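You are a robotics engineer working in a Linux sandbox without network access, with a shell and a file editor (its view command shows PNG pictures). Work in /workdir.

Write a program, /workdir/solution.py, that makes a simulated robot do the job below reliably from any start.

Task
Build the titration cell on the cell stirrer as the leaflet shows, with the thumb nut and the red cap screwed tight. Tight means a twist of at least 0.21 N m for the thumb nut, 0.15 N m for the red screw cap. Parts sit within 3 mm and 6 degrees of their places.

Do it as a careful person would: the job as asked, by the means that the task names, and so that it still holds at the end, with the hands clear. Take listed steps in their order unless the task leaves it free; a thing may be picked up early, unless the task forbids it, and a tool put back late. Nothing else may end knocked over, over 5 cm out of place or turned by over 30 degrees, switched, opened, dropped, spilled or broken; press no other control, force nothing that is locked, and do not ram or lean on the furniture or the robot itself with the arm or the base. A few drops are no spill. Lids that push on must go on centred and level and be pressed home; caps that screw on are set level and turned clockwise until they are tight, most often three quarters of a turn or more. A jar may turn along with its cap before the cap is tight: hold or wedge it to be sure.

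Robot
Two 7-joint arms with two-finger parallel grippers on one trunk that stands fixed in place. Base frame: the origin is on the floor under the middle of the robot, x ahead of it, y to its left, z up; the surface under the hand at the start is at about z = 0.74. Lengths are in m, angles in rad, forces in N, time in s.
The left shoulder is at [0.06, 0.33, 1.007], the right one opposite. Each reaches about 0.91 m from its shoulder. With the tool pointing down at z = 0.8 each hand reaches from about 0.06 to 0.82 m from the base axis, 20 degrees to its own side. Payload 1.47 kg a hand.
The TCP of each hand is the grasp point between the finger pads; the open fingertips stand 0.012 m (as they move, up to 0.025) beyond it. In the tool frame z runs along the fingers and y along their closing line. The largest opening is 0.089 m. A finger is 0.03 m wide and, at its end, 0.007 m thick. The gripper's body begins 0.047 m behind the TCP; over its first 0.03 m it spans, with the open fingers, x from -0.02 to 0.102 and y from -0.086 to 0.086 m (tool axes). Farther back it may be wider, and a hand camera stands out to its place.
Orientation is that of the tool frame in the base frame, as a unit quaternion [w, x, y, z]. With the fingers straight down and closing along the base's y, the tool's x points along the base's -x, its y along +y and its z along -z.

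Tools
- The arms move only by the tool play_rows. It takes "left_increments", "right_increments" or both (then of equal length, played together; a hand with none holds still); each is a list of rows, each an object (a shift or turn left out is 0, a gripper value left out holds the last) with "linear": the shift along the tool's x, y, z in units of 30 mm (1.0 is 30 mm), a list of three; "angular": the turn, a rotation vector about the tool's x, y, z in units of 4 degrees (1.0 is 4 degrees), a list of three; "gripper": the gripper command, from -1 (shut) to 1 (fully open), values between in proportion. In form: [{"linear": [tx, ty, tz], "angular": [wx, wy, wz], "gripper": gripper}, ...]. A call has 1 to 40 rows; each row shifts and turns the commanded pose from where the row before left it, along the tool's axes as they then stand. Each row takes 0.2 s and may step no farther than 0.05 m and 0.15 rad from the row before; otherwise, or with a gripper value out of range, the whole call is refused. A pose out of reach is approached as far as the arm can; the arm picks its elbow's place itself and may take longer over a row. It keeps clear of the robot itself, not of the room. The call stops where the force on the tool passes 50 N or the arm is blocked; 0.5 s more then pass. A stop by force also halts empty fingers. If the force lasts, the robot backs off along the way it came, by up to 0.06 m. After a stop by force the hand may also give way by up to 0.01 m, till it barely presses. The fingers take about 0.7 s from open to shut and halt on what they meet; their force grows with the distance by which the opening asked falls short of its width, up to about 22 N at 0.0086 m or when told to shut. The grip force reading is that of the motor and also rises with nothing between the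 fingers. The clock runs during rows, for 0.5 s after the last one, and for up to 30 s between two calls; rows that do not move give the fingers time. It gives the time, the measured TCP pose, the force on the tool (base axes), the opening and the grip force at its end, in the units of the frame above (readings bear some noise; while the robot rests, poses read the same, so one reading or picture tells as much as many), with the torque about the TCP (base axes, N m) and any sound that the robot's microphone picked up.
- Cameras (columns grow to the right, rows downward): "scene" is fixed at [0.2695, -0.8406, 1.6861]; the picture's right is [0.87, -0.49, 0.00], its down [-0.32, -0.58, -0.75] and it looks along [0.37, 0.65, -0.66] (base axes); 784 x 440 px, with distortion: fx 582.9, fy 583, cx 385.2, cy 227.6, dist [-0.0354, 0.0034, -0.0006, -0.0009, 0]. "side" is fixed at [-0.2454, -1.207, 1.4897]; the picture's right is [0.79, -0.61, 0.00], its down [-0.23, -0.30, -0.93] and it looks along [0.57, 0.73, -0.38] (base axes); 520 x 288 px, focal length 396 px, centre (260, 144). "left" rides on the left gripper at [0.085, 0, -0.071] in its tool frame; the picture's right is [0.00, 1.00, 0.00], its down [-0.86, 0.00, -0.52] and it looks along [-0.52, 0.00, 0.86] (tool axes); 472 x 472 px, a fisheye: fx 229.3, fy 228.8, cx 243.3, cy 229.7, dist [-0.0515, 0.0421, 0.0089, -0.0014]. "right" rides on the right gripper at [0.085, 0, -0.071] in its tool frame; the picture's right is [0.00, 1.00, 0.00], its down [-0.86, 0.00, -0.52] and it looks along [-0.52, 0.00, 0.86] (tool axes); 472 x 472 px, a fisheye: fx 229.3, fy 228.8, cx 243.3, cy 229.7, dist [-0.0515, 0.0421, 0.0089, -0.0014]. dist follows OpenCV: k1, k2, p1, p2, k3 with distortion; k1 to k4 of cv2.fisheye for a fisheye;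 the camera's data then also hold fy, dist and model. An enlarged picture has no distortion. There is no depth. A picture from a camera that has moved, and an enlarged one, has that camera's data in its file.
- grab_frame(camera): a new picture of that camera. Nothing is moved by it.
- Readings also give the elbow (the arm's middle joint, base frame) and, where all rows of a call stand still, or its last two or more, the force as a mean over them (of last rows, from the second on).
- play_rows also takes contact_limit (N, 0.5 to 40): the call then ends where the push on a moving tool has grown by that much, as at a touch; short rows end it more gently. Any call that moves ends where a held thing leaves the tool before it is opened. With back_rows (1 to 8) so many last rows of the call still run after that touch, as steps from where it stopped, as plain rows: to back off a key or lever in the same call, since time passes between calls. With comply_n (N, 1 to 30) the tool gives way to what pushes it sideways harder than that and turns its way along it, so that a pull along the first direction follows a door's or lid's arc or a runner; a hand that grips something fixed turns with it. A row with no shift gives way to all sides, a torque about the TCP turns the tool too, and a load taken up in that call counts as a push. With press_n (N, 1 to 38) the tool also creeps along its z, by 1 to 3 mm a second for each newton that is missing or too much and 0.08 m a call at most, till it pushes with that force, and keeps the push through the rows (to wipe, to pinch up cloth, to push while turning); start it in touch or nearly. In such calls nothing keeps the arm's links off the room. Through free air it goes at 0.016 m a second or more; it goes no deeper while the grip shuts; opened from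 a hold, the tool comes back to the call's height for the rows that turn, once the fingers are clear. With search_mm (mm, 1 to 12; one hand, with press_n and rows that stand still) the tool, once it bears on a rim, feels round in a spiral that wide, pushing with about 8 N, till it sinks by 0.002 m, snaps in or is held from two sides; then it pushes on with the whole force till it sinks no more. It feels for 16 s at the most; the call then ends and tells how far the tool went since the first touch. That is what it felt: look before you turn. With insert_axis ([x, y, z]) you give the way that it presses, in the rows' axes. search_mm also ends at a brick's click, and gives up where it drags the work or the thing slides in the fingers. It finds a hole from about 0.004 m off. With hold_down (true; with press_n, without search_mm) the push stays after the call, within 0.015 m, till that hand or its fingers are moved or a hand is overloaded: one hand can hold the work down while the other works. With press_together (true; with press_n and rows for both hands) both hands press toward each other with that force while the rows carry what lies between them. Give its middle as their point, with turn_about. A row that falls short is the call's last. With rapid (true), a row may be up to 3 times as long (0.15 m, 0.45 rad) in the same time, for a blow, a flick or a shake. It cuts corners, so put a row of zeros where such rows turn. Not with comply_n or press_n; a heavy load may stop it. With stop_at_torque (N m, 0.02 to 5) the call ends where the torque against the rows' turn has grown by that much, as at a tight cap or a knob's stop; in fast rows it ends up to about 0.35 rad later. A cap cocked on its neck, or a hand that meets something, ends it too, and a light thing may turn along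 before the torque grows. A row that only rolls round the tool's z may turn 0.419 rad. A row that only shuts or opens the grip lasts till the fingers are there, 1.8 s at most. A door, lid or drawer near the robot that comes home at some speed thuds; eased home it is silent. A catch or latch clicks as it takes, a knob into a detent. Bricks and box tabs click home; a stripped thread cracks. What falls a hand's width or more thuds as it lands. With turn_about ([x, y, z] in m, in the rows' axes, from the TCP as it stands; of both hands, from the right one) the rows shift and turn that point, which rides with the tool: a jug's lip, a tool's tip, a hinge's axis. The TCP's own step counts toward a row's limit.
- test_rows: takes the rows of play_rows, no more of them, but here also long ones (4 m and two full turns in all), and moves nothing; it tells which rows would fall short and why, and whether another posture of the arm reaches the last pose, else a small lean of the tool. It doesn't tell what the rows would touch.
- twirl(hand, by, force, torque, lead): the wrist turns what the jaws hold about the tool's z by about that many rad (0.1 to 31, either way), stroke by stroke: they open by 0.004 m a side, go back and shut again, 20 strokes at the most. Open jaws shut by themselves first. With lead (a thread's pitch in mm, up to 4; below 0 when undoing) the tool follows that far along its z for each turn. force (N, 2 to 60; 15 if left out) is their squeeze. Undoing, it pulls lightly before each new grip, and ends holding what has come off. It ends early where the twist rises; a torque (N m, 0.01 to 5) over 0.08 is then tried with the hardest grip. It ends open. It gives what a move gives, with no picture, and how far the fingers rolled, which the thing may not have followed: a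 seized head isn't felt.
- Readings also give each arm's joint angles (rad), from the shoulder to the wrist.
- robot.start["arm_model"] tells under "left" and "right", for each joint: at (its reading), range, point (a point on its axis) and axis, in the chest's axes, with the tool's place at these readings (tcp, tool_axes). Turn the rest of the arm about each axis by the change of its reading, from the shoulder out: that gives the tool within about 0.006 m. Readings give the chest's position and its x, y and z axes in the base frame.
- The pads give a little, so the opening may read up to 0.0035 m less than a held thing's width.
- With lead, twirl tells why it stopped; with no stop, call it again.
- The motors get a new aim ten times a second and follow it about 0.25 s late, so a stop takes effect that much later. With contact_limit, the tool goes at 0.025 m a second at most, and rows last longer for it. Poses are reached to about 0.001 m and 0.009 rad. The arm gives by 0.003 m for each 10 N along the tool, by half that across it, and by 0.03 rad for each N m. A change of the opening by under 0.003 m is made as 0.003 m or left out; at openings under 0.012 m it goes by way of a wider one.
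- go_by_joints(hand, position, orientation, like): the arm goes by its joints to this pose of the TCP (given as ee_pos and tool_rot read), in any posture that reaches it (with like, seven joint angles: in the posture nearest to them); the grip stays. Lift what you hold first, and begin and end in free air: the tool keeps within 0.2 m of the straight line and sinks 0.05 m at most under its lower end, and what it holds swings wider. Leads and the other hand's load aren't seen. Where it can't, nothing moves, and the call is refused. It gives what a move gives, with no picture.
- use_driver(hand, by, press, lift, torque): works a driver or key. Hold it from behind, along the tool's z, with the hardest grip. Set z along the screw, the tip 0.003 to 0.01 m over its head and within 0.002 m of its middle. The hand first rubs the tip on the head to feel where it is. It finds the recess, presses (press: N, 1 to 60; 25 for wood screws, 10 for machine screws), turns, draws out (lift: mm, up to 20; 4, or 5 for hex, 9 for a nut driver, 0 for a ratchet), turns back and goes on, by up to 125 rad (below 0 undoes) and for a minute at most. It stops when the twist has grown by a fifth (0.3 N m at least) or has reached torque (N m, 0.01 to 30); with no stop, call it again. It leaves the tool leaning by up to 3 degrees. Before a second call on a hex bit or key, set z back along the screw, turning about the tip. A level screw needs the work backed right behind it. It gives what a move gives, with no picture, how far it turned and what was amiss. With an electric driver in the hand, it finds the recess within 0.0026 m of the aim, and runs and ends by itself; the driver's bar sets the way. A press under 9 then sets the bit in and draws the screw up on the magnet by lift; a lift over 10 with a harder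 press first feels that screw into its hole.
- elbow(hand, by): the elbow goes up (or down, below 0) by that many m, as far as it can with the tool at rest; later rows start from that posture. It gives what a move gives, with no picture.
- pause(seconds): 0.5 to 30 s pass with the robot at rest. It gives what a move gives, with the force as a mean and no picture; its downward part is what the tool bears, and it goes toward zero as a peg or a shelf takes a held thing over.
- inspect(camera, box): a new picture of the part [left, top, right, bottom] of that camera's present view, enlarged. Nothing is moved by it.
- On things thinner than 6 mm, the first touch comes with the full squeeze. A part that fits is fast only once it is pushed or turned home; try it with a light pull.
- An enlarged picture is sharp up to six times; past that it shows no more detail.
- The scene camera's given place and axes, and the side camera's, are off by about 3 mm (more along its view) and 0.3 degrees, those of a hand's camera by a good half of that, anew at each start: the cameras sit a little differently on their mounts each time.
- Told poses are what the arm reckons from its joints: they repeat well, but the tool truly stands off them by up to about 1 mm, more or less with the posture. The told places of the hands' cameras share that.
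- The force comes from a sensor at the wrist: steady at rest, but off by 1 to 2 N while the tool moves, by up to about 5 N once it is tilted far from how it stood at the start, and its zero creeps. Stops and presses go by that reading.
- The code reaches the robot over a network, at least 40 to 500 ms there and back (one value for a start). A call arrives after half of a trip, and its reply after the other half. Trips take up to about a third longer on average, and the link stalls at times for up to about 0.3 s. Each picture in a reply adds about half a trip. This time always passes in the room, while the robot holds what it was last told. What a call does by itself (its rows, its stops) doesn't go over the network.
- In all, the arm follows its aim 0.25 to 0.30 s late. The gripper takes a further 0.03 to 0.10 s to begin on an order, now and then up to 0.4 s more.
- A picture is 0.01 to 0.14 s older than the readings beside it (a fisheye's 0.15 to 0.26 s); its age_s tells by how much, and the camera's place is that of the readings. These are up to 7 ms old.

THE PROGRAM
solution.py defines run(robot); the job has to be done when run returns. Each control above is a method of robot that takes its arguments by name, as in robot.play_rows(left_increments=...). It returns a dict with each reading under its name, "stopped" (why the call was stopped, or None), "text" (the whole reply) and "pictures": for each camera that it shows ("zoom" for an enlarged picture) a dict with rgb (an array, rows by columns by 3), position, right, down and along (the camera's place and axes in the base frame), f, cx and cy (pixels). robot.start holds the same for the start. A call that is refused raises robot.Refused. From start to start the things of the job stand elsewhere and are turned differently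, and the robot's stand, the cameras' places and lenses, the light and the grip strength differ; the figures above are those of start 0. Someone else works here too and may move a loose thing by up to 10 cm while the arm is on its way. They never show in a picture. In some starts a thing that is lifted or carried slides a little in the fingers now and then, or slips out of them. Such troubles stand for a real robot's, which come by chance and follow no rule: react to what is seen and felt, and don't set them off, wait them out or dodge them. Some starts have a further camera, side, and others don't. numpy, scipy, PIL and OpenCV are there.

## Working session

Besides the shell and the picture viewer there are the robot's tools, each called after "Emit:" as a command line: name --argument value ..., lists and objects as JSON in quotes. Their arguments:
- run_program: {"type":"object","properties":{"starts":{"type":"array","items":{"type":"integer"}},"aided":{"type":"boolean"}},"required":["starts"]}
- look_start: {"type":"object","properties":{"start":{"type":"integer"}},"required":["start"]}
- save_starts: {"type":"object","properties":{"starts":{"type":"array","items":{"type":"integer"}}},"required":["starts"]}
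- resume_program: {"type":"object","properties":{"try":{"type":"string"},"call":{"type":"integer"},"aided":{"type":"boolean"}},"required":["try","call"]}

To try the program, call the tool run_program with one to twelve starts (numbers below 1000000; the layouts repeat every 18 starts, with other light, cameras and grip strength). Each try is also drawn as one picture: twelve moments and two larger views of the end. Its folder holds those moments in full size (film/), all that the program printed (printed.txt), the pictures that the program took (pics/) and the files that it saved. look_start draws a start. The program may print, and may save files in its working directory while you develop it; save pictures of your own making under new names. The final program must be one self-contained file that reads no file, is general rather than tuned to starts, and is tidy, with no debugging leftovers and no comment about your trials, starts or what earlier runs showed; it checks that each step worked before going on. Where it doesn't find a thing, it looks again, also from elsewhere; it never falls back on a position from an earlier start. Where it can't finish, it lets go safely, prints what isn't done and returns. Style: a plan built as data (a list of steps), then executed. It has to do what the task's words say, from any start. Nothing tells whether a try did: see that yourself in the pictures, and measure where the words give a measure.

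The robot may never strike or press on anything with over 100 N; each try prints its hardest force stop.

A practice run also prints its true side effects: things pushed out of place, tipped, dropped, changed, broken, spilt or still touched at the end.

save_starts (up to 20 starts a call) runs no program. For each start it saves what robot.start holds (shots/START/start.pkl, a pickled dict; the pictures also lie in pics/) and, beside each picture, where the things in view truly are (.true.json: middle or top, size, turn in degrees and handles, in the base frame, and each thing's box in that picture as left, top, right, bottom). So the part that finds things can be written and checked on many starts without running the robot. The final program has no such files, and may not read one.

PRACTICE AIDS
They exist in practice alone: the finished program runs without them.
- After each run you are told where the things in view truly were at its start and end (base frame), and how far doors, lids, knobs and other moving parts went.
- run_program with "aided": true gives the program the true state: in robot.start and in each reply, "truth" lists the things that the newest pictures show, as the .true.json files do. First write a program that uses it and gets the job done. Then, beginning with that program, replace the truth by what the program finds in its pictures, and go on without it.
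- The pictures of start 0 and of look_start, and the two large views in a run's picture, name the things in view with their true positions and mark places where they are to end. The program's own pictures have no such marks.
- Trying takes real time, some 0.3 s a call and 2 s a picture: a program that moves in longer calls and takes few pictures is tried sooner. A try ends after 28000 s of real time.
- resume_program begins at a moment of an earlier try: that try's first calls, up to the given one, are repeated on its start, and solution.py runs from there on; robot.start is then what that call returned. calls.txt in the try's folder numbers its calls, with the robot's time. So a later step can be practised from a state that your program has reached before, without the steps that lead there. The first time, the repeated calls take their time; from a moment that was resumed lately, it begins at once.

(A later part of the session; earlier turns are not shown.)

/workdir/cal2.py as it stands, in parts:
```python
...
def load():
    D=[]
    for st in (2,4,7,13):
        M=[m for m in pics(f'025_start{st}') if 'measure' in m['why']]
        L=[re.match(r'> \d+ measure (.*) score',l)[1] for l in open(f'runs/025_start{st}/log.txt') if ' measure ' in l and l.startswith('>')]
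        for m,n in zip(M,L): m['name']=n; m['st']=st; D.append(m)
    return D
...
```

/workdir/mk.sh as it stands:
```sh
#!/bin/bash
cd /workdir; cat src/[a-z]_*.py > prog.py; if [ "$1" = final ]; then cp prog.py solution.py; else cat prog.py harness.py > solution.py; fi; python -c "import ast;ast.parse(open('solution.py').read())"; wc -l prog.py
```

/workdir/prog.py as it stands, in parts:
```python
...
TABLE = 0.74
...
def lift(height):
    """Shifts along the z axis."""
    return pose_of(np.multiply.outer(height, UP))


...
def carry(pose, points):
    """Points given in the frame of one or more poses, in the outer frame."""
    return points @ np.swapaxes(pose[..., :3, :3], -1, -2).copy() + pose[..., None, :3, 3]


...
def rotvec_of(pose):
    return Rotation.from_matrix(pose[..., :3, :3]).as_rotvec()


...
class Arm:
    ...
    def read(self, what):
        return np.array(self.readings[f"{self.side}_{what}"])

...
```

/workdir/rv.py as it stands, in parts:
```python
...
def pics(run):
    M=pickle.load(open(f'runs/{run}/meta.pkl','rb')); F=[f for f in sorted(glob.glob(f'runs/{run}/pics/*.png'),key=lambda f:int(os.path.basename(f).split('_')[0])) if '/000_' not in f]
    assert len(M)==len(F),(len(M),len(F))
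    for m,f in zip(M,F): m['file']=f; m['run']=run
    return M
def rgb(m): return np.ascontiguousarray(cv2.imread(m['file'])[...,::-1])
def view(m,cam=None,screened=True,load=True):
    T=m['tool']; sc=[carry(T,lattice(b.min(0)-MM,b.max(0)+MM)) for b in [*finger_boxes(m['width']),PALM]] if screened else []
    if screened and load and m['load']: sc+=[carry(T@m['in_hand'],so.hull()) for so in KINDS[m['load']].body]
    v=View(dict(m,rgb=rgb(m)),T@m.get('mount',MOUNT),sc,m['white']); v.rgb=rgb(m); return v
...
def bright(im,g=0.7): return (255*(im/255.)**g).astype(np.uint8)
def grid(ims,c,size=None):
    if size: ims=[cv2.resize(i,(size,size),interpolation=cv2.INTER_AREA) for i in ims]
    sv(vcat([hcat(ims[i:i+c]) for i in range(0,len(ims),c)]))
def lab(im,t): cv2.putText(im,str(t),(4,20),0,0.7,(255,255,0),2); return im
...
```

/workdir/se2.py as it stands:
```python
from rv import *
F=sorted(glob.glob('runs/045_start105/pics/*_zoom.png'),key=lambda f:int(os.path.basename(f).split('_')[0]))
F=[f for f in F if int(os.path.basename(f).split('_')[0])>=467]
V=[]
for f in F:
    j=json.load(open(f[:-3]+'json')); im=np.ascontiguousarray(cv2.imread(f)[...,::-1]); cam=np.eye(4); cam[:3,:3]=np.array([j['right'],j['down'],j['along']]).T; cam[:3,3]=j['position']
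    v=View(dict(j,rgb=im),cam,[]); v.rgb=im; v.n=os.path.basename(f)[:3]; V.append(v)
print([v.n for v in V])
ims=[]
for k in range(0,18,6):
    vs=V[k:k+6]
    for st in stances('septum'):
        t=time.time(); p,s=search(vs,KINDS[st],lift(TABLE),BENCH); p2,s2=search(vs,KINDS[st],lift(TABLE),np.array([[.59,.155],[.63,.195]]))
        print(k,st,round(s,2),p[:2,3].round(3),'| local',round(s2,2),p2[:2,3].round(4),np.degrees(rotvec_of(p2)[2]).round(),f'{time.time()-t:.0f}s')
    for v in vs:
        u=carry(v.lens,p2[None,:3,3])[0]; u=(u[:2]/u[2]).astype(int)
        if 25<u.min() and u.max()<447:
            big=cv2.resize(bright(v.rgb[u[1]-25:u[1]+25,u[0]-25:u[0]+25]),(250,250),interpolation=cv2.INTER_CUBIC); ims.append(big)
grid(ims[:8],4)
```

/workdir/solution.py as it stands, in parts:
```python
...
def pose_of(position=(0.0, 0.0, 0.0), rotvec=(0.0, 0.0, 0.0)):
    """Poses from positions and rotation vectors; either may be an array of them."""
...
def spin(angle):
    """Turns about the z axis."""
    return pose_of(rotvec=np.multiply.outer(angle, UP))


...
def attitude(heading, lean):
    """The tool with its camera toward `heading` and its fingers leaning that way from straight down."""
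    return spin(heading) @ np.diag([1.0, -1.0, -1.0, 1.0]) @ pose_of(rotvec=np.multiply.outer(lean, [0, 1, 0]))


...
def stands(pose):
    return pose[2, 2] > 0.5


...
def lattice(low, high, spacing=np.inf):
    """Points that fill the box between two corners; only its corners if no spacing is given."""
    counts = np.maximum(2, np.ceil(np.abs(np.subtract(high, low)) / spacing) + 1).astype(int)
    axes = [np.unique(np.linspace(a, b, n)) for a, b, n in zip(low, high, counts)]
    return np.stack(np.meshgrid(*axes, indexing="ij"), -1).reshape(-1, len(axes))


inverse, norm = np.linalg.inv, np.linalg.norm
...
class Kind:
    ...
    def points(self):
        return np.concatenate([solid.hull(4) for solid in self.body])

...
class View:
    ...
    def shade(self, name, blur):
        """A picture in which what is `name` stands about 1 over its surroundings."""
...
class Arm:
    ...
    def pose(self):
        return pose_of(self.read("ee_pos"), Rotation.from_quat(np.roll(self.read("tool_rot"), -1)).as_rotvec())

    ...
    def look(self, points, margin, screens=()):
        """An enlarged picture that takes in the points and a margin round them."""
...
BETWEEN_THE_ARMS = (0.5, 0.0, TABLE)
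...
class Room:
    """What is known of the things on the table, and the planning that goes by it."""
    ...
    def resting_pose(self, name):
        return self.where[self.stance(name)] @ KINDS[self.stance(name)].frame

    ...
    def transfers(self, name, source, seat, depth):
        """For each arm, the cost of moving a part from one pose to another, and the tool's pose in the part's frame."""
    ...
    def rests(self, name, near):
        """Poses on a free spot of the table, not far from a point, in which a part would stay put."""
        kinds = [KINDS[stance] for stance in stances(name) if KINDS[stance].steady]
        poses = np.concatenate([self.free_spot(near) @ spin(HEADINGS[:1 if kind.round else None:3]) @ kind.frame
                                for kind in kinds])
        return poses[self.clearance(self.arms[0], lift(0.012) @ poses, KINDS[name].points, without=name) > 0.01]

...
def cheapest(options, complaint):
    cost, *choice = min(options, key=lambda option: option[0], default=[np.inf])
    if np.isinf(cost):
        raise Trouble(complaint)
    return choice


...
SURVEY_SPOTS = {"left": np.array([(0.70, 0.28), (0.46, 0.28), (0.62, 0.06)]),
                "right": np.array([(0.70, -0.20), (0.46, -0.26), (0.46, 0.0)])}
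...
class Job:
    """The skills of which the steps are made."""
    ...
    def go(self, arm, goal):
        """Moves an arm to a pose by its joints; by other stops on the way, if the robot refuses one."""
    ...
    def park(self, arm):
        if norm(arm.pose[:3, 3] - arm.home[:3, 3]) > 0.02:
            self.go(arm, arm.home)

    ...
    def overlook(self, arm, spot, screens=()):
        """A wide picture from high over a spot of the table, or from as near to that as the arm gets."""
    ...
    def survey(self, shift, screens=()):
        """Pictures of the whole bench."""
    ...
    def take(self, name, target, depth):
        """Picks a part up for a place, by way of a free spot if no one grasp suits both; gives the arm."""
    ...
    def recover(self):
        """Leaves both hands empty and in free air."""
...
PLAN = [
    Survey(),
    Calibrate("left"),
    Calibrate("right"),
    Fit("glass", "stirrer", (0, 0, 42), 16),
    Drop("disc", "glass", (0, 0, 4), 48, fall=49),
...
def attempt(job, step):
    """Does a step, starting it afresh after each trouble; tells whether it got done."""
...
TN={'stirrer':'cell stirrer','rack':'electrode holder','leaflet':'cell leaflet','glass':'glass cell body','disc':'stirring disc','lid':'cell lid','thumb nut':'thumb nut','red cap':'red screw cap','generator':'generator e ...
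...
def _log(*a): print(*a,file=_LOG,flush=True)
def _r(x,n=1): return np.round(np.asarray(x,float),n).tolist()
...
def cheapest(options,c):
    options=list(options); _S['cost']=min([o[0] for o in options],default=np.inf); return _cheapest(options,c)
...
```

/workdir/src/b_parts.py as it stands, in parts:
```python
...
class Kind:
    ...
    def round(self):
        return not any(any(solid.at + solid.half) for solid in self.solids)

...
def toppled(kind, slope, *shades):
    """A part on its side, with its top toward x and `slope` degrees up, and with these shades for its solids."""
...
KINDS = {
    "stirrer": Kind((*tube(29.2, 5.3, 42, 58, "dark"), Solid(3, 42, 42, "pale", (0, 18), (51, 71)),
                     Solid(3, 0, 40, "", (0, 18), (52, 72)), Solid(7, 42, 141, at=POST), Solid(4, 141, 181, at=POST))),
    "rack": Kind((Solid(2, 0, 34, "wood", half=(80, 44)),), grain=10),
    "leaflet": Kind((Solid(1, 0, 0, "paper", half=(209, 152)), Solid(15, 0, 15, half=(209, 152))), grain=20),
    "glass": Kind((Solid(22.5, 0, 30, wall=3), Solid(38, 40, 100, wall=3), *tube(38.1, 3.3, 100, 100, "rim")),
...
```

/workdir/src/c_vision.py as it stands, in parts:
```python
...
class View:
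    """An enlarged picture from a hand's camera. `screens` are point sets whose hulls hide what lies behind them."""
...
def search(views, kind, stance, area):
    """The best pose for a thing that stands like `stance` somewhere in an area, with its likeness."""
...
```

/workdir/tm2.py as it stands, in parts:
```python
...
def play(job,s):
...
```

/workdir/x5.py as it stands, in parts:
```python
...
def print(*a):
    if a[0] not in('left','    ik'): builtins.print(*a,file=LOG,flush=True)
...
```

View /workdir/v/a.png

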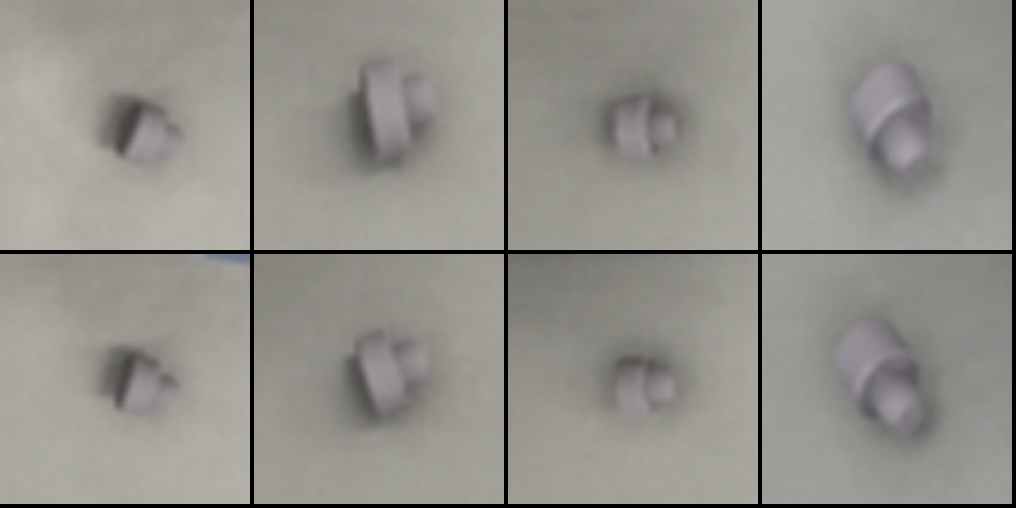

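```bash
cd /workdir; cat > se3.py <<'EOF'
exec(open('se2.py').read().split('print([v.n')[0])
def shade2(f):
    old=View.__dict__.get('old') or View.shade; View.old=old
    def g(s,name,blur):
        if name!='mauve' or f is None: return old(s,name,blur)
        if (name,blur) not in s.shades: s.shades[name,blur]=cv2.GaussianBlur(f(s).astype(np.float32),(0,0),blur)
        return s.shades[name,blur]
    View.shade=g
    for v in V: v.shades={}
K={'up':KINDS['septum'],'head':KINDS['toppled septum'],'both':toppled(KINDS['septum'],0,'mauve','mauve')}
for lab_,f in [('6/.03',None),('10/.02',lambda s:-10*np.abs(s.tint-complex(.03,.125)).clip(.02)),('14/.02',lambda s:-14*np.abs(s.tint-complex(.03,.125)).clip(.02))]:
    shade2(f)
    for n,kind in K.items():
        r=[]
        for k in range(0,24,6):
            p,s=search(V[k:k+6],kind,lift(TABLE),np.array([[.59,.155],[.63,.195]])); r.append(f"{s:.2f} {(p[:2,3]*1e3).round(1)} {np.degrees(rotvec_of(p)[2]):.0f}")
        print(lab_,n,' | '.join(r))
EOF
python se3.py
```

```text
6/.03 up 0.45 [610.3 178. ] 0 | 0.43 [610.1 177.5] 0 | 0.45 [609.7 177.9] 0 | 0.44 [610.3 177.9] 0
6/.03 head 0.51 [611.9 181.2] -115 | 0.49 [612.  180.6] 62 | 0.52 [607.8 178.4] -2 | 0.50 [611.8 180.9] 68
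6/.03 both 0.45 [608.6 178.3] -174 | 0.43 [612.5 176.4] -48 | 0.46 [608.  178.6] -179 | 0.45 [608.6 178.1] -173
10/.02 up 0.70 [610.3 178. ] 0 | 0.65 [610.4 177.6] 0 | 0.69 [609.9 178. ] 0 | 0.68 [610.5 177.8] 0
10/.02 head 0.76 [608.6 178.1] -180 | 0.72 [612.2 176.4] 139 | 0.77 [607.9 178.3] 178 | 0.74 [608.7 177.9] 177
10/.02 both 0.67 [608.6 178.3] -174 | 0.64 [612.5 176.4] -48 | 0.68 [608.2 178.6] -177 | 0.67 [612.3 176.7] -54
14/.02 up 0.86 [610.4 178.1] 0 | 0.82 [610.6 177.6] 0 | 0.85 [609.7 178.2] 0 | 0.85 [610.5 177.9] 0
14/.02 head 0.90 [611.7 180.7] -111 | 0.87 [612.  176.4] 139 | 0.91 [608.1 178.4] -0 | 0.88 [608.9 177.9] 177
14/.02 both 0.80 [608.6 178.3] -175 | 0.78 [612.5 176.5] -48 | 0.81 [608.3 178.6] -176 | 0.80 [612.2 176.7] -55
```

```bash
cd /workdir
cat > x13.py <<'EOF'

def _exp(robot):
    job=Job(robot); room=job.room; rng=np.random.default_rng(int(robot.start['right_ee_pos'][0]*1e5))
    for st in PLAN[:3]: attempt(job,st)
    names=['septum','right sleeve','wide sleeve','thumb nut','red cap']; spots={}
    for name in names:
      try:
        _S['step']='drop '+name; _log('== drop',name,_S['n'])
        arm=job.take(name,(None,lift(0.1)@job.where[name]),0.0)
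        S=lattice((0.40,-0.2),(0.66,0.25),0.02)
        d=np.min([norm(S-p[:2,3],axis=1)-KINDS[n].extent for n,p in job.where.items() if n!='leaflet']+[norm(S-p,axis=1)-0.02 for p in spots.values()],0)
        spot=S[np.argmax(d.clip(max=0.07)+rng.random(len(S))*0.01-0.05*norm(S-arm.pose[:2,3],axis=1))]; spots[name]=spot
        h=rng.uniform(0.10,0.2); heading=np.arctan2(*(spot-arm.kinematics.points[0,:2])[::-1])
        tool=attitude(heading,np.arcsin(arm.aim[2,0])); foot=(tool@arm.load.in_hand)[:3,3]
        v=spin(rng.uniform(0,6.3))[:3,0]*rng.uniform(0.005,0.025)
        job.go(arm,pose_of(np.r_[spot,TABLE+h]-foot-2.5*v)@tool)
        arm.load=None
        row={'linear':(v@arm.aim[:3,:3]/0.03).tolist()}
        arm.play([row,dict(row,gripper=0.2),row,row]); arm.aim=arm.pose; job.park(arm)
      except Trouble as e: _log('> skip',name,e); job.recover()
    job.survey((0,0)); T={}
    for m in _PICS[-6:]:
        for t in m['truth']:
            for n in names:
                if t['name']==TN[n] and (n!='right sleeve' or norm(np.array(t['centre'][:2])-job.where['left sleeve'][:2,3])>0.005): T[n]=t
    for n,t in T.items(): _log('> LANDED',n,t)
    for arm in job.arms:
        for spot in SURVEY_SPOTS[arm.side]:
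            job.overlook(arm,spot)
            for n,t in T.items():
                _S['step']='zoom '+n
                if norm(np.array(t['centre'][:2])-spot)<0.36: arm.look(np.array([t['centre']]),0.02); _PICS[-1]['t']=t
        job.park(arm)
_run=_exp
EOF
./mk.sh; cat x13.py >> solution.py
```

```text
1538 prog.py
```

Emit:
run_program --starts '[0,2,4,5,7,11,13,16]' --aided true

```text
start 0: the program ran to its end; ended at 304 s after 197 calls; force stops 0; side effects: none; picture: runs/051_start0/film.png
truly, at the start (base frame, m): cell stirrer middle [0.643, 0.005, 0.831], turned -179.0 degrees; glass cell body middle [0.781, 0.189, 0.79], turned 23.0 degrees; stirring disc middle [0.586, -0.212, 0.745], turned -86.0 degrees; cell lid middle [0.62, 0.265, 0.76], turned 141.0 degrees; rubber septum middle [0.726, -0.309, 0.774], turned -73.0 degrees; wide joint sleeve middle [0.69, -0.195, 0.772], turned -73.0 degrees; narrow joint sleeve middle [0.702, -0.233, 0.772], turned -73.0 degrees; narrow joint sleeve middle [0.714, -0.271, 0.772], turned -73.0 degrees; generator electrode middle [0.742, -0.029, 0.785], turned -32.0 degrees; orange drying tube middle [0.751, -0.217, 0.793], turned -73.0 degrees; black indicator electrode middle [0.763, -0.256, 0.796], turned -73.0 degrees; gas inlet tube middle [0.775, -0.294, 0.794], turned -73.0 degrees; thumb nut middle [0.538, 0.07, 0.748], turned 145.0 degrees; red screw cap middle [0.546, -0.006, 0.751], turned -146.0 degrees
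truly, at the end (base frame, m): cell stirrer middle [0.643, 0.005, 0.831], turned -179.0 degrees; glass cell body middle [0.781, 0.189, 0.79], turned 23.0 degrees; stirring disc middle [0.586, -0.212, 0.745], turned -86.0 degrees; cell lid middle [0.62, 0.265, 0.76], turned 141.0 degrees; rubber septum middle [0.463, -0.075, 0.747], turned 155.0 degrees; wide joint sleeve middle [0.599, -0.138, 0.75], turned -35.0 degrees; narrow joint sleeve middle [0.701, -0.233, 0.772], turned -73.0 degrees; narrow joint sleeve middle [0.396, 0.148, 0.748], turned 60.0 degrees; generator electrode middle [0.742, -0.029, 0.785], turned -32.0 degrees; orange drying tube middle [0.751, -0.218, 0.793], turned -73.0 degrees; black indicator electrode middle [0.763, -0.256, 0.796], turned -73.0 degrees; gas inlet tube middle [0.775, -0.294, 0.794], turned -73.0 degrees; thumb nut middle [0.441, 0.103, 0.748], turned 170.0 degrees; red screw cap middle [0.413, 0.177, 0.751], turned -114.0 degrees

start 2: the program ran to its end; ended at 292 s after 205 calls; force stops 0; side effects: none; picture: runs/051_start2/film.png
truly, at the start (base frame, m): cell stirrer middle [0.597, 0.02, 0.831], turned -106.0 degrees; glass cell body middle [0.441, 0.115, 0.79], turned 175.0 degrees; stirring disc middle [0.523, -0.131, 0.745], turned -29.0 degrees; cell lid middle [0.661, 0.195, 0.76], turned -76.0 degrees; rubber septum middle [0.638, -0.289, 0.774], turned -77.0 degrees; wide joint sleeve middle [0.61, -0.172, 0.772], turned -77.0 degrees; narrow joint sleeve middle [0.619, -0.211, 0.772], turned -77.0 degrees; narrow joint sleeve middle [0.629, -0.25, 0.772], turned -77.0 degrees; generator electrode middle [0.678, -0.12, 0.785], turned 57.0 degrees; orange drying tube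 middle [0.67, -0.199, 0.793], turned -77.0 degrees; black indicator electrode middle [0.679, -0.238, 0.796], turned -77.0 degrees; gas inlet tube middle [0.688, -0.277, 0.794], turned -77.0 degrees; thumb nut middle [0.547, -0.188, 0.748], turned -61.0 degrees; red screw cap middle [0.382, -0.087, 0.751], turned -180.0 degrees; electrode holder middle [0.649, -0.225, 0.757], turned -77.0 degrees; turntable knob middle [0.5, -0.495, 0.748], turned 90.0 degrees
truly, at the end (base frame, m): cell stirrer middle [0.597, 0.02, 0.831], turned -106.0 degrees; glass cell body middle [0.441, 0.115, 0.79], turned 175.0 degrees; stirring disc middle [0.523, -0.131, 0.745], turned -29.0 degrees; cell lid middle [0.661, 0.195, 0.76], turned -76.0 degrees; rubber septum middle [0.519, -0.343, 0.748], turned -163.0 degrees; wide joint sleeve middle [0.61, -0.171, 0.772], turned -66.0 degrees; narrow joint sleeve middle [0.619, -0.211, 0.772], turned -77.0 degrees; narrow joint sleeve middle [0.415, 0.007, 0.75], turned -36.0 degrees; generator electrode middle [0.678, -0.12, 0.785], turned 57.0 degrees; orange drying tube middle [0.67, -0.199, 0.793], turned -77.0 degrees; black indicator electrode middle [0.679, -0.238, 0.796], turned -77.0 degrees; gas inlet tube middle [0.688, -0.277, 0.794], turned -77.0 degrees; thumb nut middle [0.465, -0.108, 0.748], turned -38.0 degrees; red screw cap middle [0.427, -0.14, 0.751], turned 172.0 degrees

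start 4: the program ran to its end; ended at 274 s after 205 calls; force stops 0; side effects: none; picture: runs/051_start4/film.png
truly, at the start (base frame, m): cell stirrer middle [0.386, -0.149, 0.831], turned 114.0 degrees; glass cell body middle [0.383, 0.099, 0.79], turned 38.0 degrees; stirring disc middle [0.608, 0.143, 0.745], turned 132.0 degrees; cell lid middle [0.469, 0.301, 0.76], turned -99.0 degrees; rubber septum middle [0.565, -0.304, 0.774], turned -99.0 degrees; wide joint sleeve middle [0.582, -0.185, 0.772], turned -99.0 degrees; narrow joint sleeve middle [0.576, -0.225, 0.772], turned -99.0 degrees; narrow joint sleeve middle [0.571, -0.265, 0.772], turned -99.0 degrees; generator electrode middle [0.678, -0.075, 0.785], turned 149.0 degrees; orange drying tube middle [0.628, -0.233, 0.793], turned -99.0 degrees; black indicator electrode middle [0.622, -0.272, 0.796], turned -99.0 degrees; gas inlet tube middle [0.616, -0.312, 0.794], turned -99.0 degrees; thumb nut middle [0.407, -0.036, 0.748], turned 164.0 degrees; red screw cap middle [0.605, 0.025, 0.751], turned -106.0 degrees; electrode holder middle [0.599, -0.249, 0.757], turned -99.0 degrees; turntable knob middle [0.5, -0.495, 0.748], turned 90.0 degrees
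truly, at the end (base frame, m): cell stirrer middle [0.386, -0.149, 0.831], turned 114.0 degrees; glass cell body middle [0.383, 0.099, 0.79], turned 38.0 degrees; stirring disc middle [0.608, 0.143, 0.745], turned 132.0 degrees; cell lid middle [0.469, 0.301, 0.76], turned -99.0 degrees; rubber septum middle [0.544, -0.012, 0.747], turned -46.0 degrees; wide joint sleeve middle [0.474, 0.15, 0.75], turned -84.0 degrees; narrow joint sleeve middle [0.577, -0.225, 0.772], turned -99.0 degrees; narrow joint sleeve middle [0.524, 0.046, 0.75], turned -157.0 degrees; generator electrode middle [0.678, -0.075, 0.785], turned 149.0 degrees; orange drying tube middle [0.628, -0.233, 0.793], turned -99.0 degrees; black indicator electrode middle [0.622, -0.272, 0.796], turned -99.0 degrees; gas inlet tube middle [0.616, -0.312, 0.794], turned -99.0 degrees; thumb nut middle [0.423, 0.231, 0.753], turned -5.0 degrees; red screw cap middle [0.603, 0.056, 0.751], turned -84.0 degrees

start 5: the program ran to its end; ended at 280 s after 198 calls; force stops 0; side effects: none; picture: runs/051_start5/film.png
truly, at the start (base frame, m): cell stirrer middle [0.663, -0.089, 0.831], turned -84.0 degrees; glass cell body middle [0.577, 0.042, 0.79], turned 14.0 degrees; stirring disc middle [0.481, -0.179, 0.745], turned 103.0 degrees; cell lid middle [0.724, 0.242, 0.76], turned -141.0 degrees; rubber septum middle [0.652, -0.314, 0.774], turned -95.0 degrees; wide joint sleeve middle [0.662, -0.195, 0.772], turned -95.0 degrees; narrow joint sleeve middle [0.658, -0.235, 0.772], turned -95.0 degrees; narrow joint sleeve middle [0.655, -0.275, 0.772], turned -95.0 degrees; generator electrode middle [0.611, 0.145, 0.785], turned -158.0 degrees; orange drying tube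 middle [0.71, -0.239, 0.793], turned -95.0 degrees; black indicator electrode middle [0.707, -0.279, 0.796], turned -95.0 degrees; gas inlet tube middle [0.704, -0.319, 0.794], turned -95.0 degrees; thumb nut middle [0.552, 0.152, 0.748], turned -27.0 degrees; red screw cap middle [0.403, -0.084, 0.751], turned -175.0 degrees; electrode holder middle [0.683, -0.257, 0.757], turned -95.0 degrees
truly, at the end (base frame, m): cell stirrer middle [0.663, -0.089, 0.831], turned -84.0 degrees; glass cell body middle [0.577, 0.042, 0.79], turned 14.0 degrees; stirring disc middle [0.481, -0.179, 0.745], turned 103.0 degrees; cell lid middle [0.724, 0.242, 0.76], turned -141.0 degrees; rubber septum middle [0.47, -0.349, 0.747], turned -112.0 degrees; wide joint sleeve middle [0.455, 0.091, 0.75], turned -91.0 degrees; narrow joint sleeve middle [0.658, -0.235, 0.772], turned -95.0 degrees; narrow joint sleeve middle [0.442, 0.055, 0.75], turned -162.0 degrees; generator electrode middle [0.611, 0.145, 0.785], turned -158.0 degrees; orange drying tube middle [0.71, -0.239, 0.793], turned -95.0 degrees; black indicator electrode middle [0.707, -0.279, 0.796], turned -95.0 degrees; gas inlet tube middle [0.704, -0.319, 0.794], turned -95.0 degrees; thumb nut middle [0.575, 0.258, 0.748], turned 43.0 degrees; red screw cap middle [0.488, -0.093, 0.751], turned -174.0 degrees

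start 7: the program ran to its end; ended at 283 s after 200 calls; force stops 0; side effects: none; picture: runs/051_start7/film.png
truly, at the start (base frame, m): cell stirrer middle [0.609, -0.068, 0.831], turned -92.0 degrees; glass cell body middle [0.418, 0.094, 0.79], turned -56.0 degrees; stirring disc middle [0.639, 0.152, 0.745], turned -39.0 degrees; cell lid middle [0.75, 0.244, 0.76], turned -75.0 degrees; rubber septum middle [0.668, -0.28, 0.774], turned -114.0 degrees; wide joint sleeve middle [0.716, -0.17, 0.772], turned -114.0 degrees; narrow joint sleeve middle [0.7, -0.206, 0.772], turned -114.0 degrees; narrow joint sleeve middle [0.684, -0.243, 0.772], turned -114.0 degrees; generator electrode middle [0.588, -0.235, 0.785], turned -61.0 degrees; orange drying tube middle [0.748, -0.228, 0.793], turned -114.0 degrees; black indicator electrode middle [0.731, -0.264, 0.796], turned -114.0 degrees; gas inlet tube middle [0.715, -0.301, 0.794], turned -114.0 degrees; thumb nut middle [0.693, 0.059, 0.748], turned 168.0 degrees; red screw cap middle [0.476, -0.07, 0.751], turned 26.0 degrees; brass spacer middle [0.54, -0.605, 0.748], turned 90.0 degrees; brass spacer middle [0.54, -0.655, 0.748], turned 90.0 degrees
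truly, at the end (base frame, m): cell stirrer middle [0.609, -0.068, 0.831], turned -92.0 degrees; glass cell body middle [0.418, 0.094, 0.79], turned -56.0 degrees; stirring disc middle [0.639, 0.152, 0.745], turned -39.0 degrees; cell lid middle [0.75, 0.244, 0.76], turned -75.0 degrees; rubber septum middle [0.461, -0.267, 0.747], turned -129.0 degrees; wide joint sleeve middle [0.521, 0.132, 0.75], turned -102.0 degrees; narrow joint sleeve middle [0.7, -0.206, 0.772], turned -114.0 degrees; narrow joint sleeve middle [0.385, -0.109, 0.75], turned -173.0 degrees; generator electrode middle [0.588, -0.235, 0.785], turned -61.0 degrees; orange drying tube middle [0.748, -0.228, 0.793], turned -114.0 degrees; black indicator electrode middle [0.732, -0.264, 0.796], turned -114.0 degrees; gas inlet tube middle [0.715, -0.301, 0.794], turned -114.0 degrees; thumb nut middle [0.744, 0.111, 0.748], turned 171.0 degrees; red screw cap middle [0.424, -0.011, 0.751], turned 34.0 degrees

start 11: the program ran to its end; ended at 330 s after 200 calls; force stops 0; side effects: none; picture: runs/051_start11/film.png
truly, at the start (base frame, m): cell stirrer middle [0.625, -0.033, 0.831], turned -173.0 degrees; glass cell body middle [0.555, 0.12, 0.79], turned 107.0 degrees; stirring disc middle [0.475, 0.022, 0.745], turned -27.0 degrees; cell lid middle [0.552, 0.289, 0.76], turned -127.0 degrees; rubber septum middle [0.562, -0.326, 0.774], turned -93.0 degrees; wide joint sleeve middle [0.568, -0.206, 0.772], turned -93.0 degrees; narrow joint sleeve middle [0.566, -0.246, 0.772], turned -93.0 degrees; narrow joint sleeve middle [0.564, -0.286, 0.772], turned -93.0 degrees; generator electrode middle [0.715, -0.291, 0.785], turned -1.0 degrees; orange drying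 tube middle [0.618, -0.249, 0.793], turned -93.0 degrees; black indicator electrode middle [0.616, -0.288, 0.796], turned -93.0 degrees; gas inlet tube middle [0.614, -0.328, 0.794], turned -93.0 degrees; thumb nut middle [0.698, 0.094, 0.748], turned -9.0 degrees; red screw cap middle [0.428, -0.275, 0.751], turned -110.0 degrees; electrode holder middle [0.591, -0.267, 0.757], turned -93.0 degrees; turntable knob middle [0.5, -0.495, 0.748], turned 90.0 degrees
truly, at the end (base frame, m): cell stirrer middle [0.625, -0.033, 0.831], turned -173.0 degrees; glass cell body middle [0.555, 0.12, 0.79], turned 107.0 degrees; stirring disc middle [0.475, 0.022, 0.745], turned -27.0 degrees; cell lid middle [0.552, 0.289, 0.76], turned -127.0 degrees; rubber septum middle [0.504, 0.096, 0.748], turned 159.0 degrees; wide joint sleeve middle [0.406, 0.104, 0.75], turned -98.0 degrees; narrow joint sleeve middle [0.566, -0.246, 0.772], turned -93.0 degrees; narrow joint sleeve middle [0.548, -0.073, 0.749], turned 170.0 degrees; generator electrode middle [0.715, -0.291, 0.785], turned -1.0 degrees; orange drying tube middle [0.618, -0.248, 0.793], turned -93.0 degrees; black indicator electrode middle [0.616, -0.288, 0.796], turned -93.0 degrees; gas inlet tube middle [0.614, -0.328, 0.794], turned -93.0 degrees; thumb nut middle [0.645, 0.17, 0.748], turned 35.0 degrees; red screw cap middle [0.422, 0.201, 0.751], turned -54.0 degrees

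start 13: the program ran to its end; ended at 319 s after 206 calls; force stops 0; side effects: none; picture: runs/051_start13/film.png
truly, at the start (base frame, m): cell stirrer middle [0.502, -0.011, 0.831], turned -95.0 degrees; glass cell body middle [0.563, 0.33, 0.79], turned 27.0 degrees; stirring disc middle [0.463, 0.118, 0.745], turned -43.0 degrees; cell lid middle [0.782, 0.247, 0.76], turned -87.0 degrees; rubber septum middle [0.55, -0.292, 0.774], turned -100.0 degrees; wide joint sleeve middle [0.571, -0.174, 0.772], turned -100.0 degrees; narrow joint sleeve middle [0.564, -0.213, 0.772], turned -100.0 degrees; narrow joint sleeve middle [0.557, -0.253, 0.772], turned -100.0 degrees; generator electrode middle [0.572, -0.108, 0.785], turned 62.0 degrees; orange drying tube middle [0.615, -0.222, 0.793], turned -100.0 degrees; black indicator electrode middle [0.608, -0.261, 0.796], turned -100.0 degrees; gas inlet tube middle [0.602, -0.301, 0.794], turned -100.0 degrees; thumb nut middle [0.632, 0.233, 0.748], turned -134.0 degrees; red screw cap middle [0.585, 0.144, 0.751], turned -107.0 degrees; electrode holder middle [0.586, -0.237, 0.757], turned -100.0 degrees; cell leaflet middle [0.815, -0.074, 0.873], turned -95.0 degrees
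truly, at the end (base frame, m): cell stirrer middle [0.502, -0.011, 0.831], turned -95.0 degrees; glass cell body middle [0.563, 0.33, 0.79], turned 27.0 degrees; stirring disc middle [0.463, 0.118, 0.745], turned -43.0 degrees; cell lid middle [0.782, 0.247, 0.76], turned -87.0 degrees; rubber septum middle [0.269, -0.091, 0.747], turned 66.0 degrees; wide joint sleeve middle [0.571, -0.173, 0.772], turned -89.0 degrees; narrow joint sleeve middle [0.564, -0.213, 0.772], turned -100.0 degrees; narrow joint sleeve middle [0.641, -0.016, 0.75], turned -173.0 degrees; generator electrode middle [0.572, -0.108, 0.785], turned 62.0 degrees; orange drying tube middle [0.615, -0.222, 0.793], turned -100.0 degrees; black indicator electrode middle [0.608, -0.261, 0.796], turned -100.0 degrees; gas inlet tube middle [0.602, -0.301, 0.794], turned -100.0 degrees; thumb nut middle [0.558, 0.19, 0.753], turned 6.0 degrees; red screw cap middle [0.621, 0.167, 0.751], turned -100.0 degrees

start 16: the program ran to its end; ended at 371 s after 216 calls; force stops 0; side effects: none; picture: runs/051_start16/film.png
truly, at the start (base frame, m): cell stirrer middle [0.472, -0.07, 0.831], turned 12.0 degrees; glass cell body middle [0.68, 0.037, 0.79], turned 56.0 degrees; stirring disc middle [0.504, 0.277, 0.745], turned 154.0 degrees; cell lid middle [0.77, 0.244, 0.76], turned -46.0 degrees; rubber septum middle [0.593, -0.233, 0.774], turned -116.0 degrees; wide joint sleeve middle [0.646, -0.125, 0.772], turned -116.0 degrees; narrow joint sleeve middle [0.628, -0.161, 0.772], turned -116.0 degrees; narrow joint sleeve middle [0.611, -0.197, 0.772], turned -116.0 degrees; generator electrode middle [0.718, -0.06, 0.785], turned 140.0 degrees; orange drying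 tube middle [0.675, -0.184, 0.793], turned -116.0 degrees; black indicator electrode middle [0.657, -0.22, 0.796], turned -116.0 degrees; gas inlet tube middle [0.64, -0.256, 0.794], turned -116.0 degrees; thumb nut middle [0.48, 0.158, 0.748], turned -129.0 degrees; red screw cap middle [0.55, 0.087, 0.751], turned -140.0 degrees; electrode holder middle [0.643, -0.191, 0.757], turned -116.0 degrees; turntable knob middle [0.55, -0.445, 0.748], turned 90.0 degrees
truly, at the end (base frame, m): cell stirrer middle [0.472, -0.07, 0.831], turned 12.0 degrees; glass cell body middle [0.68, 0.037, 0.79], turned 56.0 degrees; stirring disc middle [0.504, 0.277, 0.745], turned 154.0 degrees; cell lid middle [0.77, 0.244, 0.76], turned -46.0 degrees; rubber septum middle [0.595, -0.234, 0.774], turned -148.0 degrees; wide joint sleeve middle [0.647, -0.125, 0.772], turned -95.0 degrees; narrow joint sleeve middle [0.629, -0.161, 0.772], turned -116.0 degrees; narrow joint sleeve middle [0.423, 0.083, 0.75], turned -154.0 degrees; generator electrode middle [0.718, -0.06, 0.785], turned 140.0 degrees; orange drying tube middle [0.676, -0.184, 0.793], turned -116.0 degrees; black indicator electrode middle [0.659, -0.22, 0.796], turned -116.0 degrees; gas inlet tube middle [0.641, -0.256, 0.794], turned -116.0 degrees; thumb nut middle [0.48, 0.157, 0.748], turned -129.0 degrees; red screw cap middle [0.559, 0.076, 0.751], turned -140.0 degrees
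```

```bash
cd /workdir; for s in 0 2 4 5 7 11 13 16; do echo $s; grep -h "skip\|TROUBLE\|LAYOVER\|^! " runs/051_start$s/log.txt | cut -c1-140; grep -h LANDED runs/051_start$s/log.txt | python -c "
import sys,re
print('  ',' | '.join((lambda n,t:f\"{n} tilt {t['tilt']} z {t['centre'][2]}\")(l[9:l.index('{')],eval(l[l.index('{'):])) for l in sys.stdin))"; done; grep -h LANDED runs/051_start0/log.txt | head -2
```

```text
0
   septum  tilt 180 z 0.747 | wide sleeve  tilt 0 z 0.75 | right sleeve  tilt 74 z 0.748 | thumb nut  tilt 0 z 0.748 | red cap  tilt 0 z 0.751
2
! route Trouble: the right arm does not reach its goal
> skip wide sleeve the right arm does not reach its goal
   septum  tilt 90 z 0.748 | wide sleeve  tilt 0 z 0.772 | right sleeve  tilt 0 z 0.75 | thumb nut  tilt 0 z 0.748 | red cap  tilt 0 z 0.751
4
   septum  tilt 58 z 0.747 | wide sleeve  tilt 0 z 0.75 | right sleeve  tilt 0 z 0.75 | thumb nut  tilt 90 z 0.753 | red cap  tilt 0 z 0.751
5
> skip red cap the fingers did not close on the red cap
   septum  tilt 58 z 0.747 | wide sleeve  tilt 0 z 0.75 | right sleeve  tilt 180 z 0.75 | thumb nut  tilt 180 z 0.748 | red cap  tilt 0 z 0.751
7
> skip thumb nut the fingers did not close on the thumb nut
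   septum  tilt 58 z 0.747 | wide sleeve  tilt 0 z 0.75 | right sleeve  tilt 0 z 0.75 | thumb nut  tilt 0 z 0.748 | red cap  tilt 0 z 0.751
11
   septum  tilt 90 z 0.748 | wide sleeve  tilt 0 z 0.75 | right sleeve  tilt 90 z 0.749 | thumb nut  tilt 0 z 0.748 | red cap  tilt 0 z 0.751
13
! route Trouble: the right arm does not reach its goal
> skip wide sleeve the right arm does not reach its goal
   septum  tilt 58 z 0.747 | wide sleeve  tilt 0 z 0.772 | right sleeve  tilt 0 z 0.75 | thumb nut  tilt 90 z 0.753 | red cap  tilt 0 z 0.751
16
! route Trouble: the right arm does not reach its goal
> skip septum the right arm does not reach its goal
! route Trouble: the right arm does not reach its goal
> skip wide sleeve the right arm does not reach its goal
! route Trouble: the right arm does not reach its goal
> skip thumb nut the right arm does not reach its goal
   septum  tilt 0 z 0.774 | wide sleeve  tilt 0 z 0.772 | right sleeve  tilt 0 z 0.75 | thumb nut  tilt 0 z 0.748 | red cap  tilt 0 z 0.751
> LANDED septum {'name': 'rubber septum', 'centre': [0.463, -0.075, 0.747], 'size': [0.017, 0.017, 0.015], 'yaw': 155.0, 'tilt': 180, 'foot_top_z': [0.74, 0.755]}
> LANDED wide sleeve {'name': 'wide joint sleeve', 'centre': [0.599, -0.138, 0.75], 'size': [0.027, 0.026, 0.021], 'yaw': -35.0, 'tilt': 0, 'foot_top_z': [0.74, 0.761]}
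```

```bash
cd /workdir; cat > st1.py <<'EOF'
from rv import *
def cases():
    out=[]
    for s in (0,2,4,5,7,11,13,16):
        M=[m for m in pics(f'051_start{s}') if 't' in m]
        for n in ['septum','right sleeve','wide sleeve','thumb nut','red cap']:
            ms=[m for m in M if m['step']=='zoom '+n]
            if ms and ms[0]['t']['centre'][2]<0.76: out.append((s,n,ms[0]['t'],ms))
    return out
if __name__=='__main__':
    rows=[]
    for s,n,t,ms in cases():
        if (s,n) in [(0,'septum'),(4,'septum'),(11,'septum'),(5,'right sleeve'),(4,'right sleeve'),(11,'right sleeve'),(5,'thumb nut'),(11,'thumb nut'),(13,'thumb nut')]:
            ims=[]
            for m in ms[:6]:
                v=view(m); u=carry(v.lens,np.array([t['centre']]))[0]; u=(u[:2]/u[2]).astype(int).clip(70,400)
                ims.append(cv2.resize(bright(v.rgb[u[1]-70:u[1]+70,u[0]-70:u[0]+70]),(130,130)))
            ims[0]=lab(ims[0].copy(),t['tilt']); rows+=ims+[np.zeros_like(ims[0])]*(6-len(ims))
    grid(rows,6)
EOF
python st1.py
```

```text
(no output)
```

View /workdir/v/a.png

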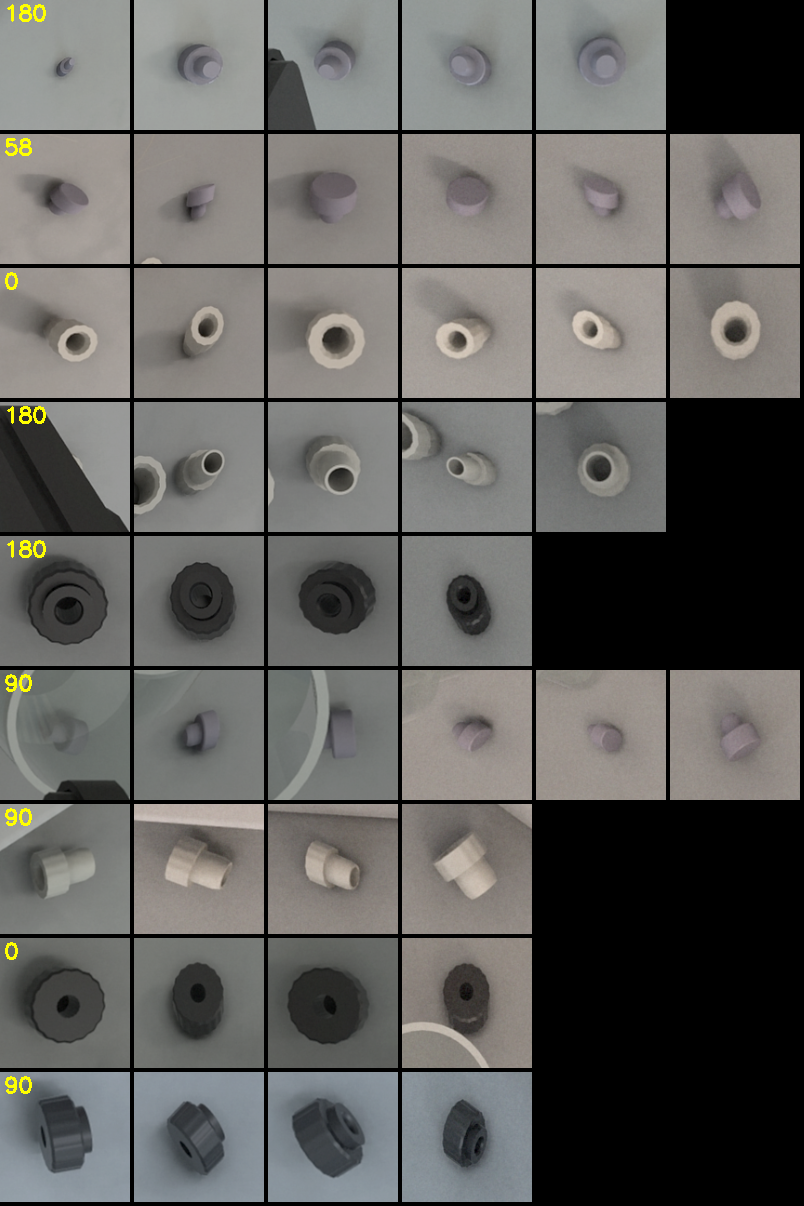

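```bash
cd /workdir
cat > x14.py <<'EOF'

_pl=Room.plan_layover; _done=set()
def _forced(ro,name,seat,depth):
    if (name,_S['step']) in _done or name in('glass','left sleeve','red cap'): return _pl(ro,name,seat,depth)
    _done.add((name,_S['step'])); source=ro.resting_pose(name); t=_tm.process_time()
    cost=lambda *e:min(c for c,*_ in ro.transfers(name,*e))
    R=[r for r in ro.rests(name,BETWEEN_THE_ARMS) if stands(r)==KINDS[name].steady]
    r=cheapest([(cost(source,r,0.0)+cost(r,seat,depth),r) for r in R],'no layover')[0]
    _log(f"> LAYOVER {name} {_r(r[:3,3]*1e3,0)} {_r(r[:3,2],2)} cost {_S['cost']:.1f} cpu {_tm.process_time()-t:.0f}"); return r
Room.plan_layover=_forced
EOF
./mk.sh; cat x14.py >> solution.py
```

```text
1538 prog.py
```

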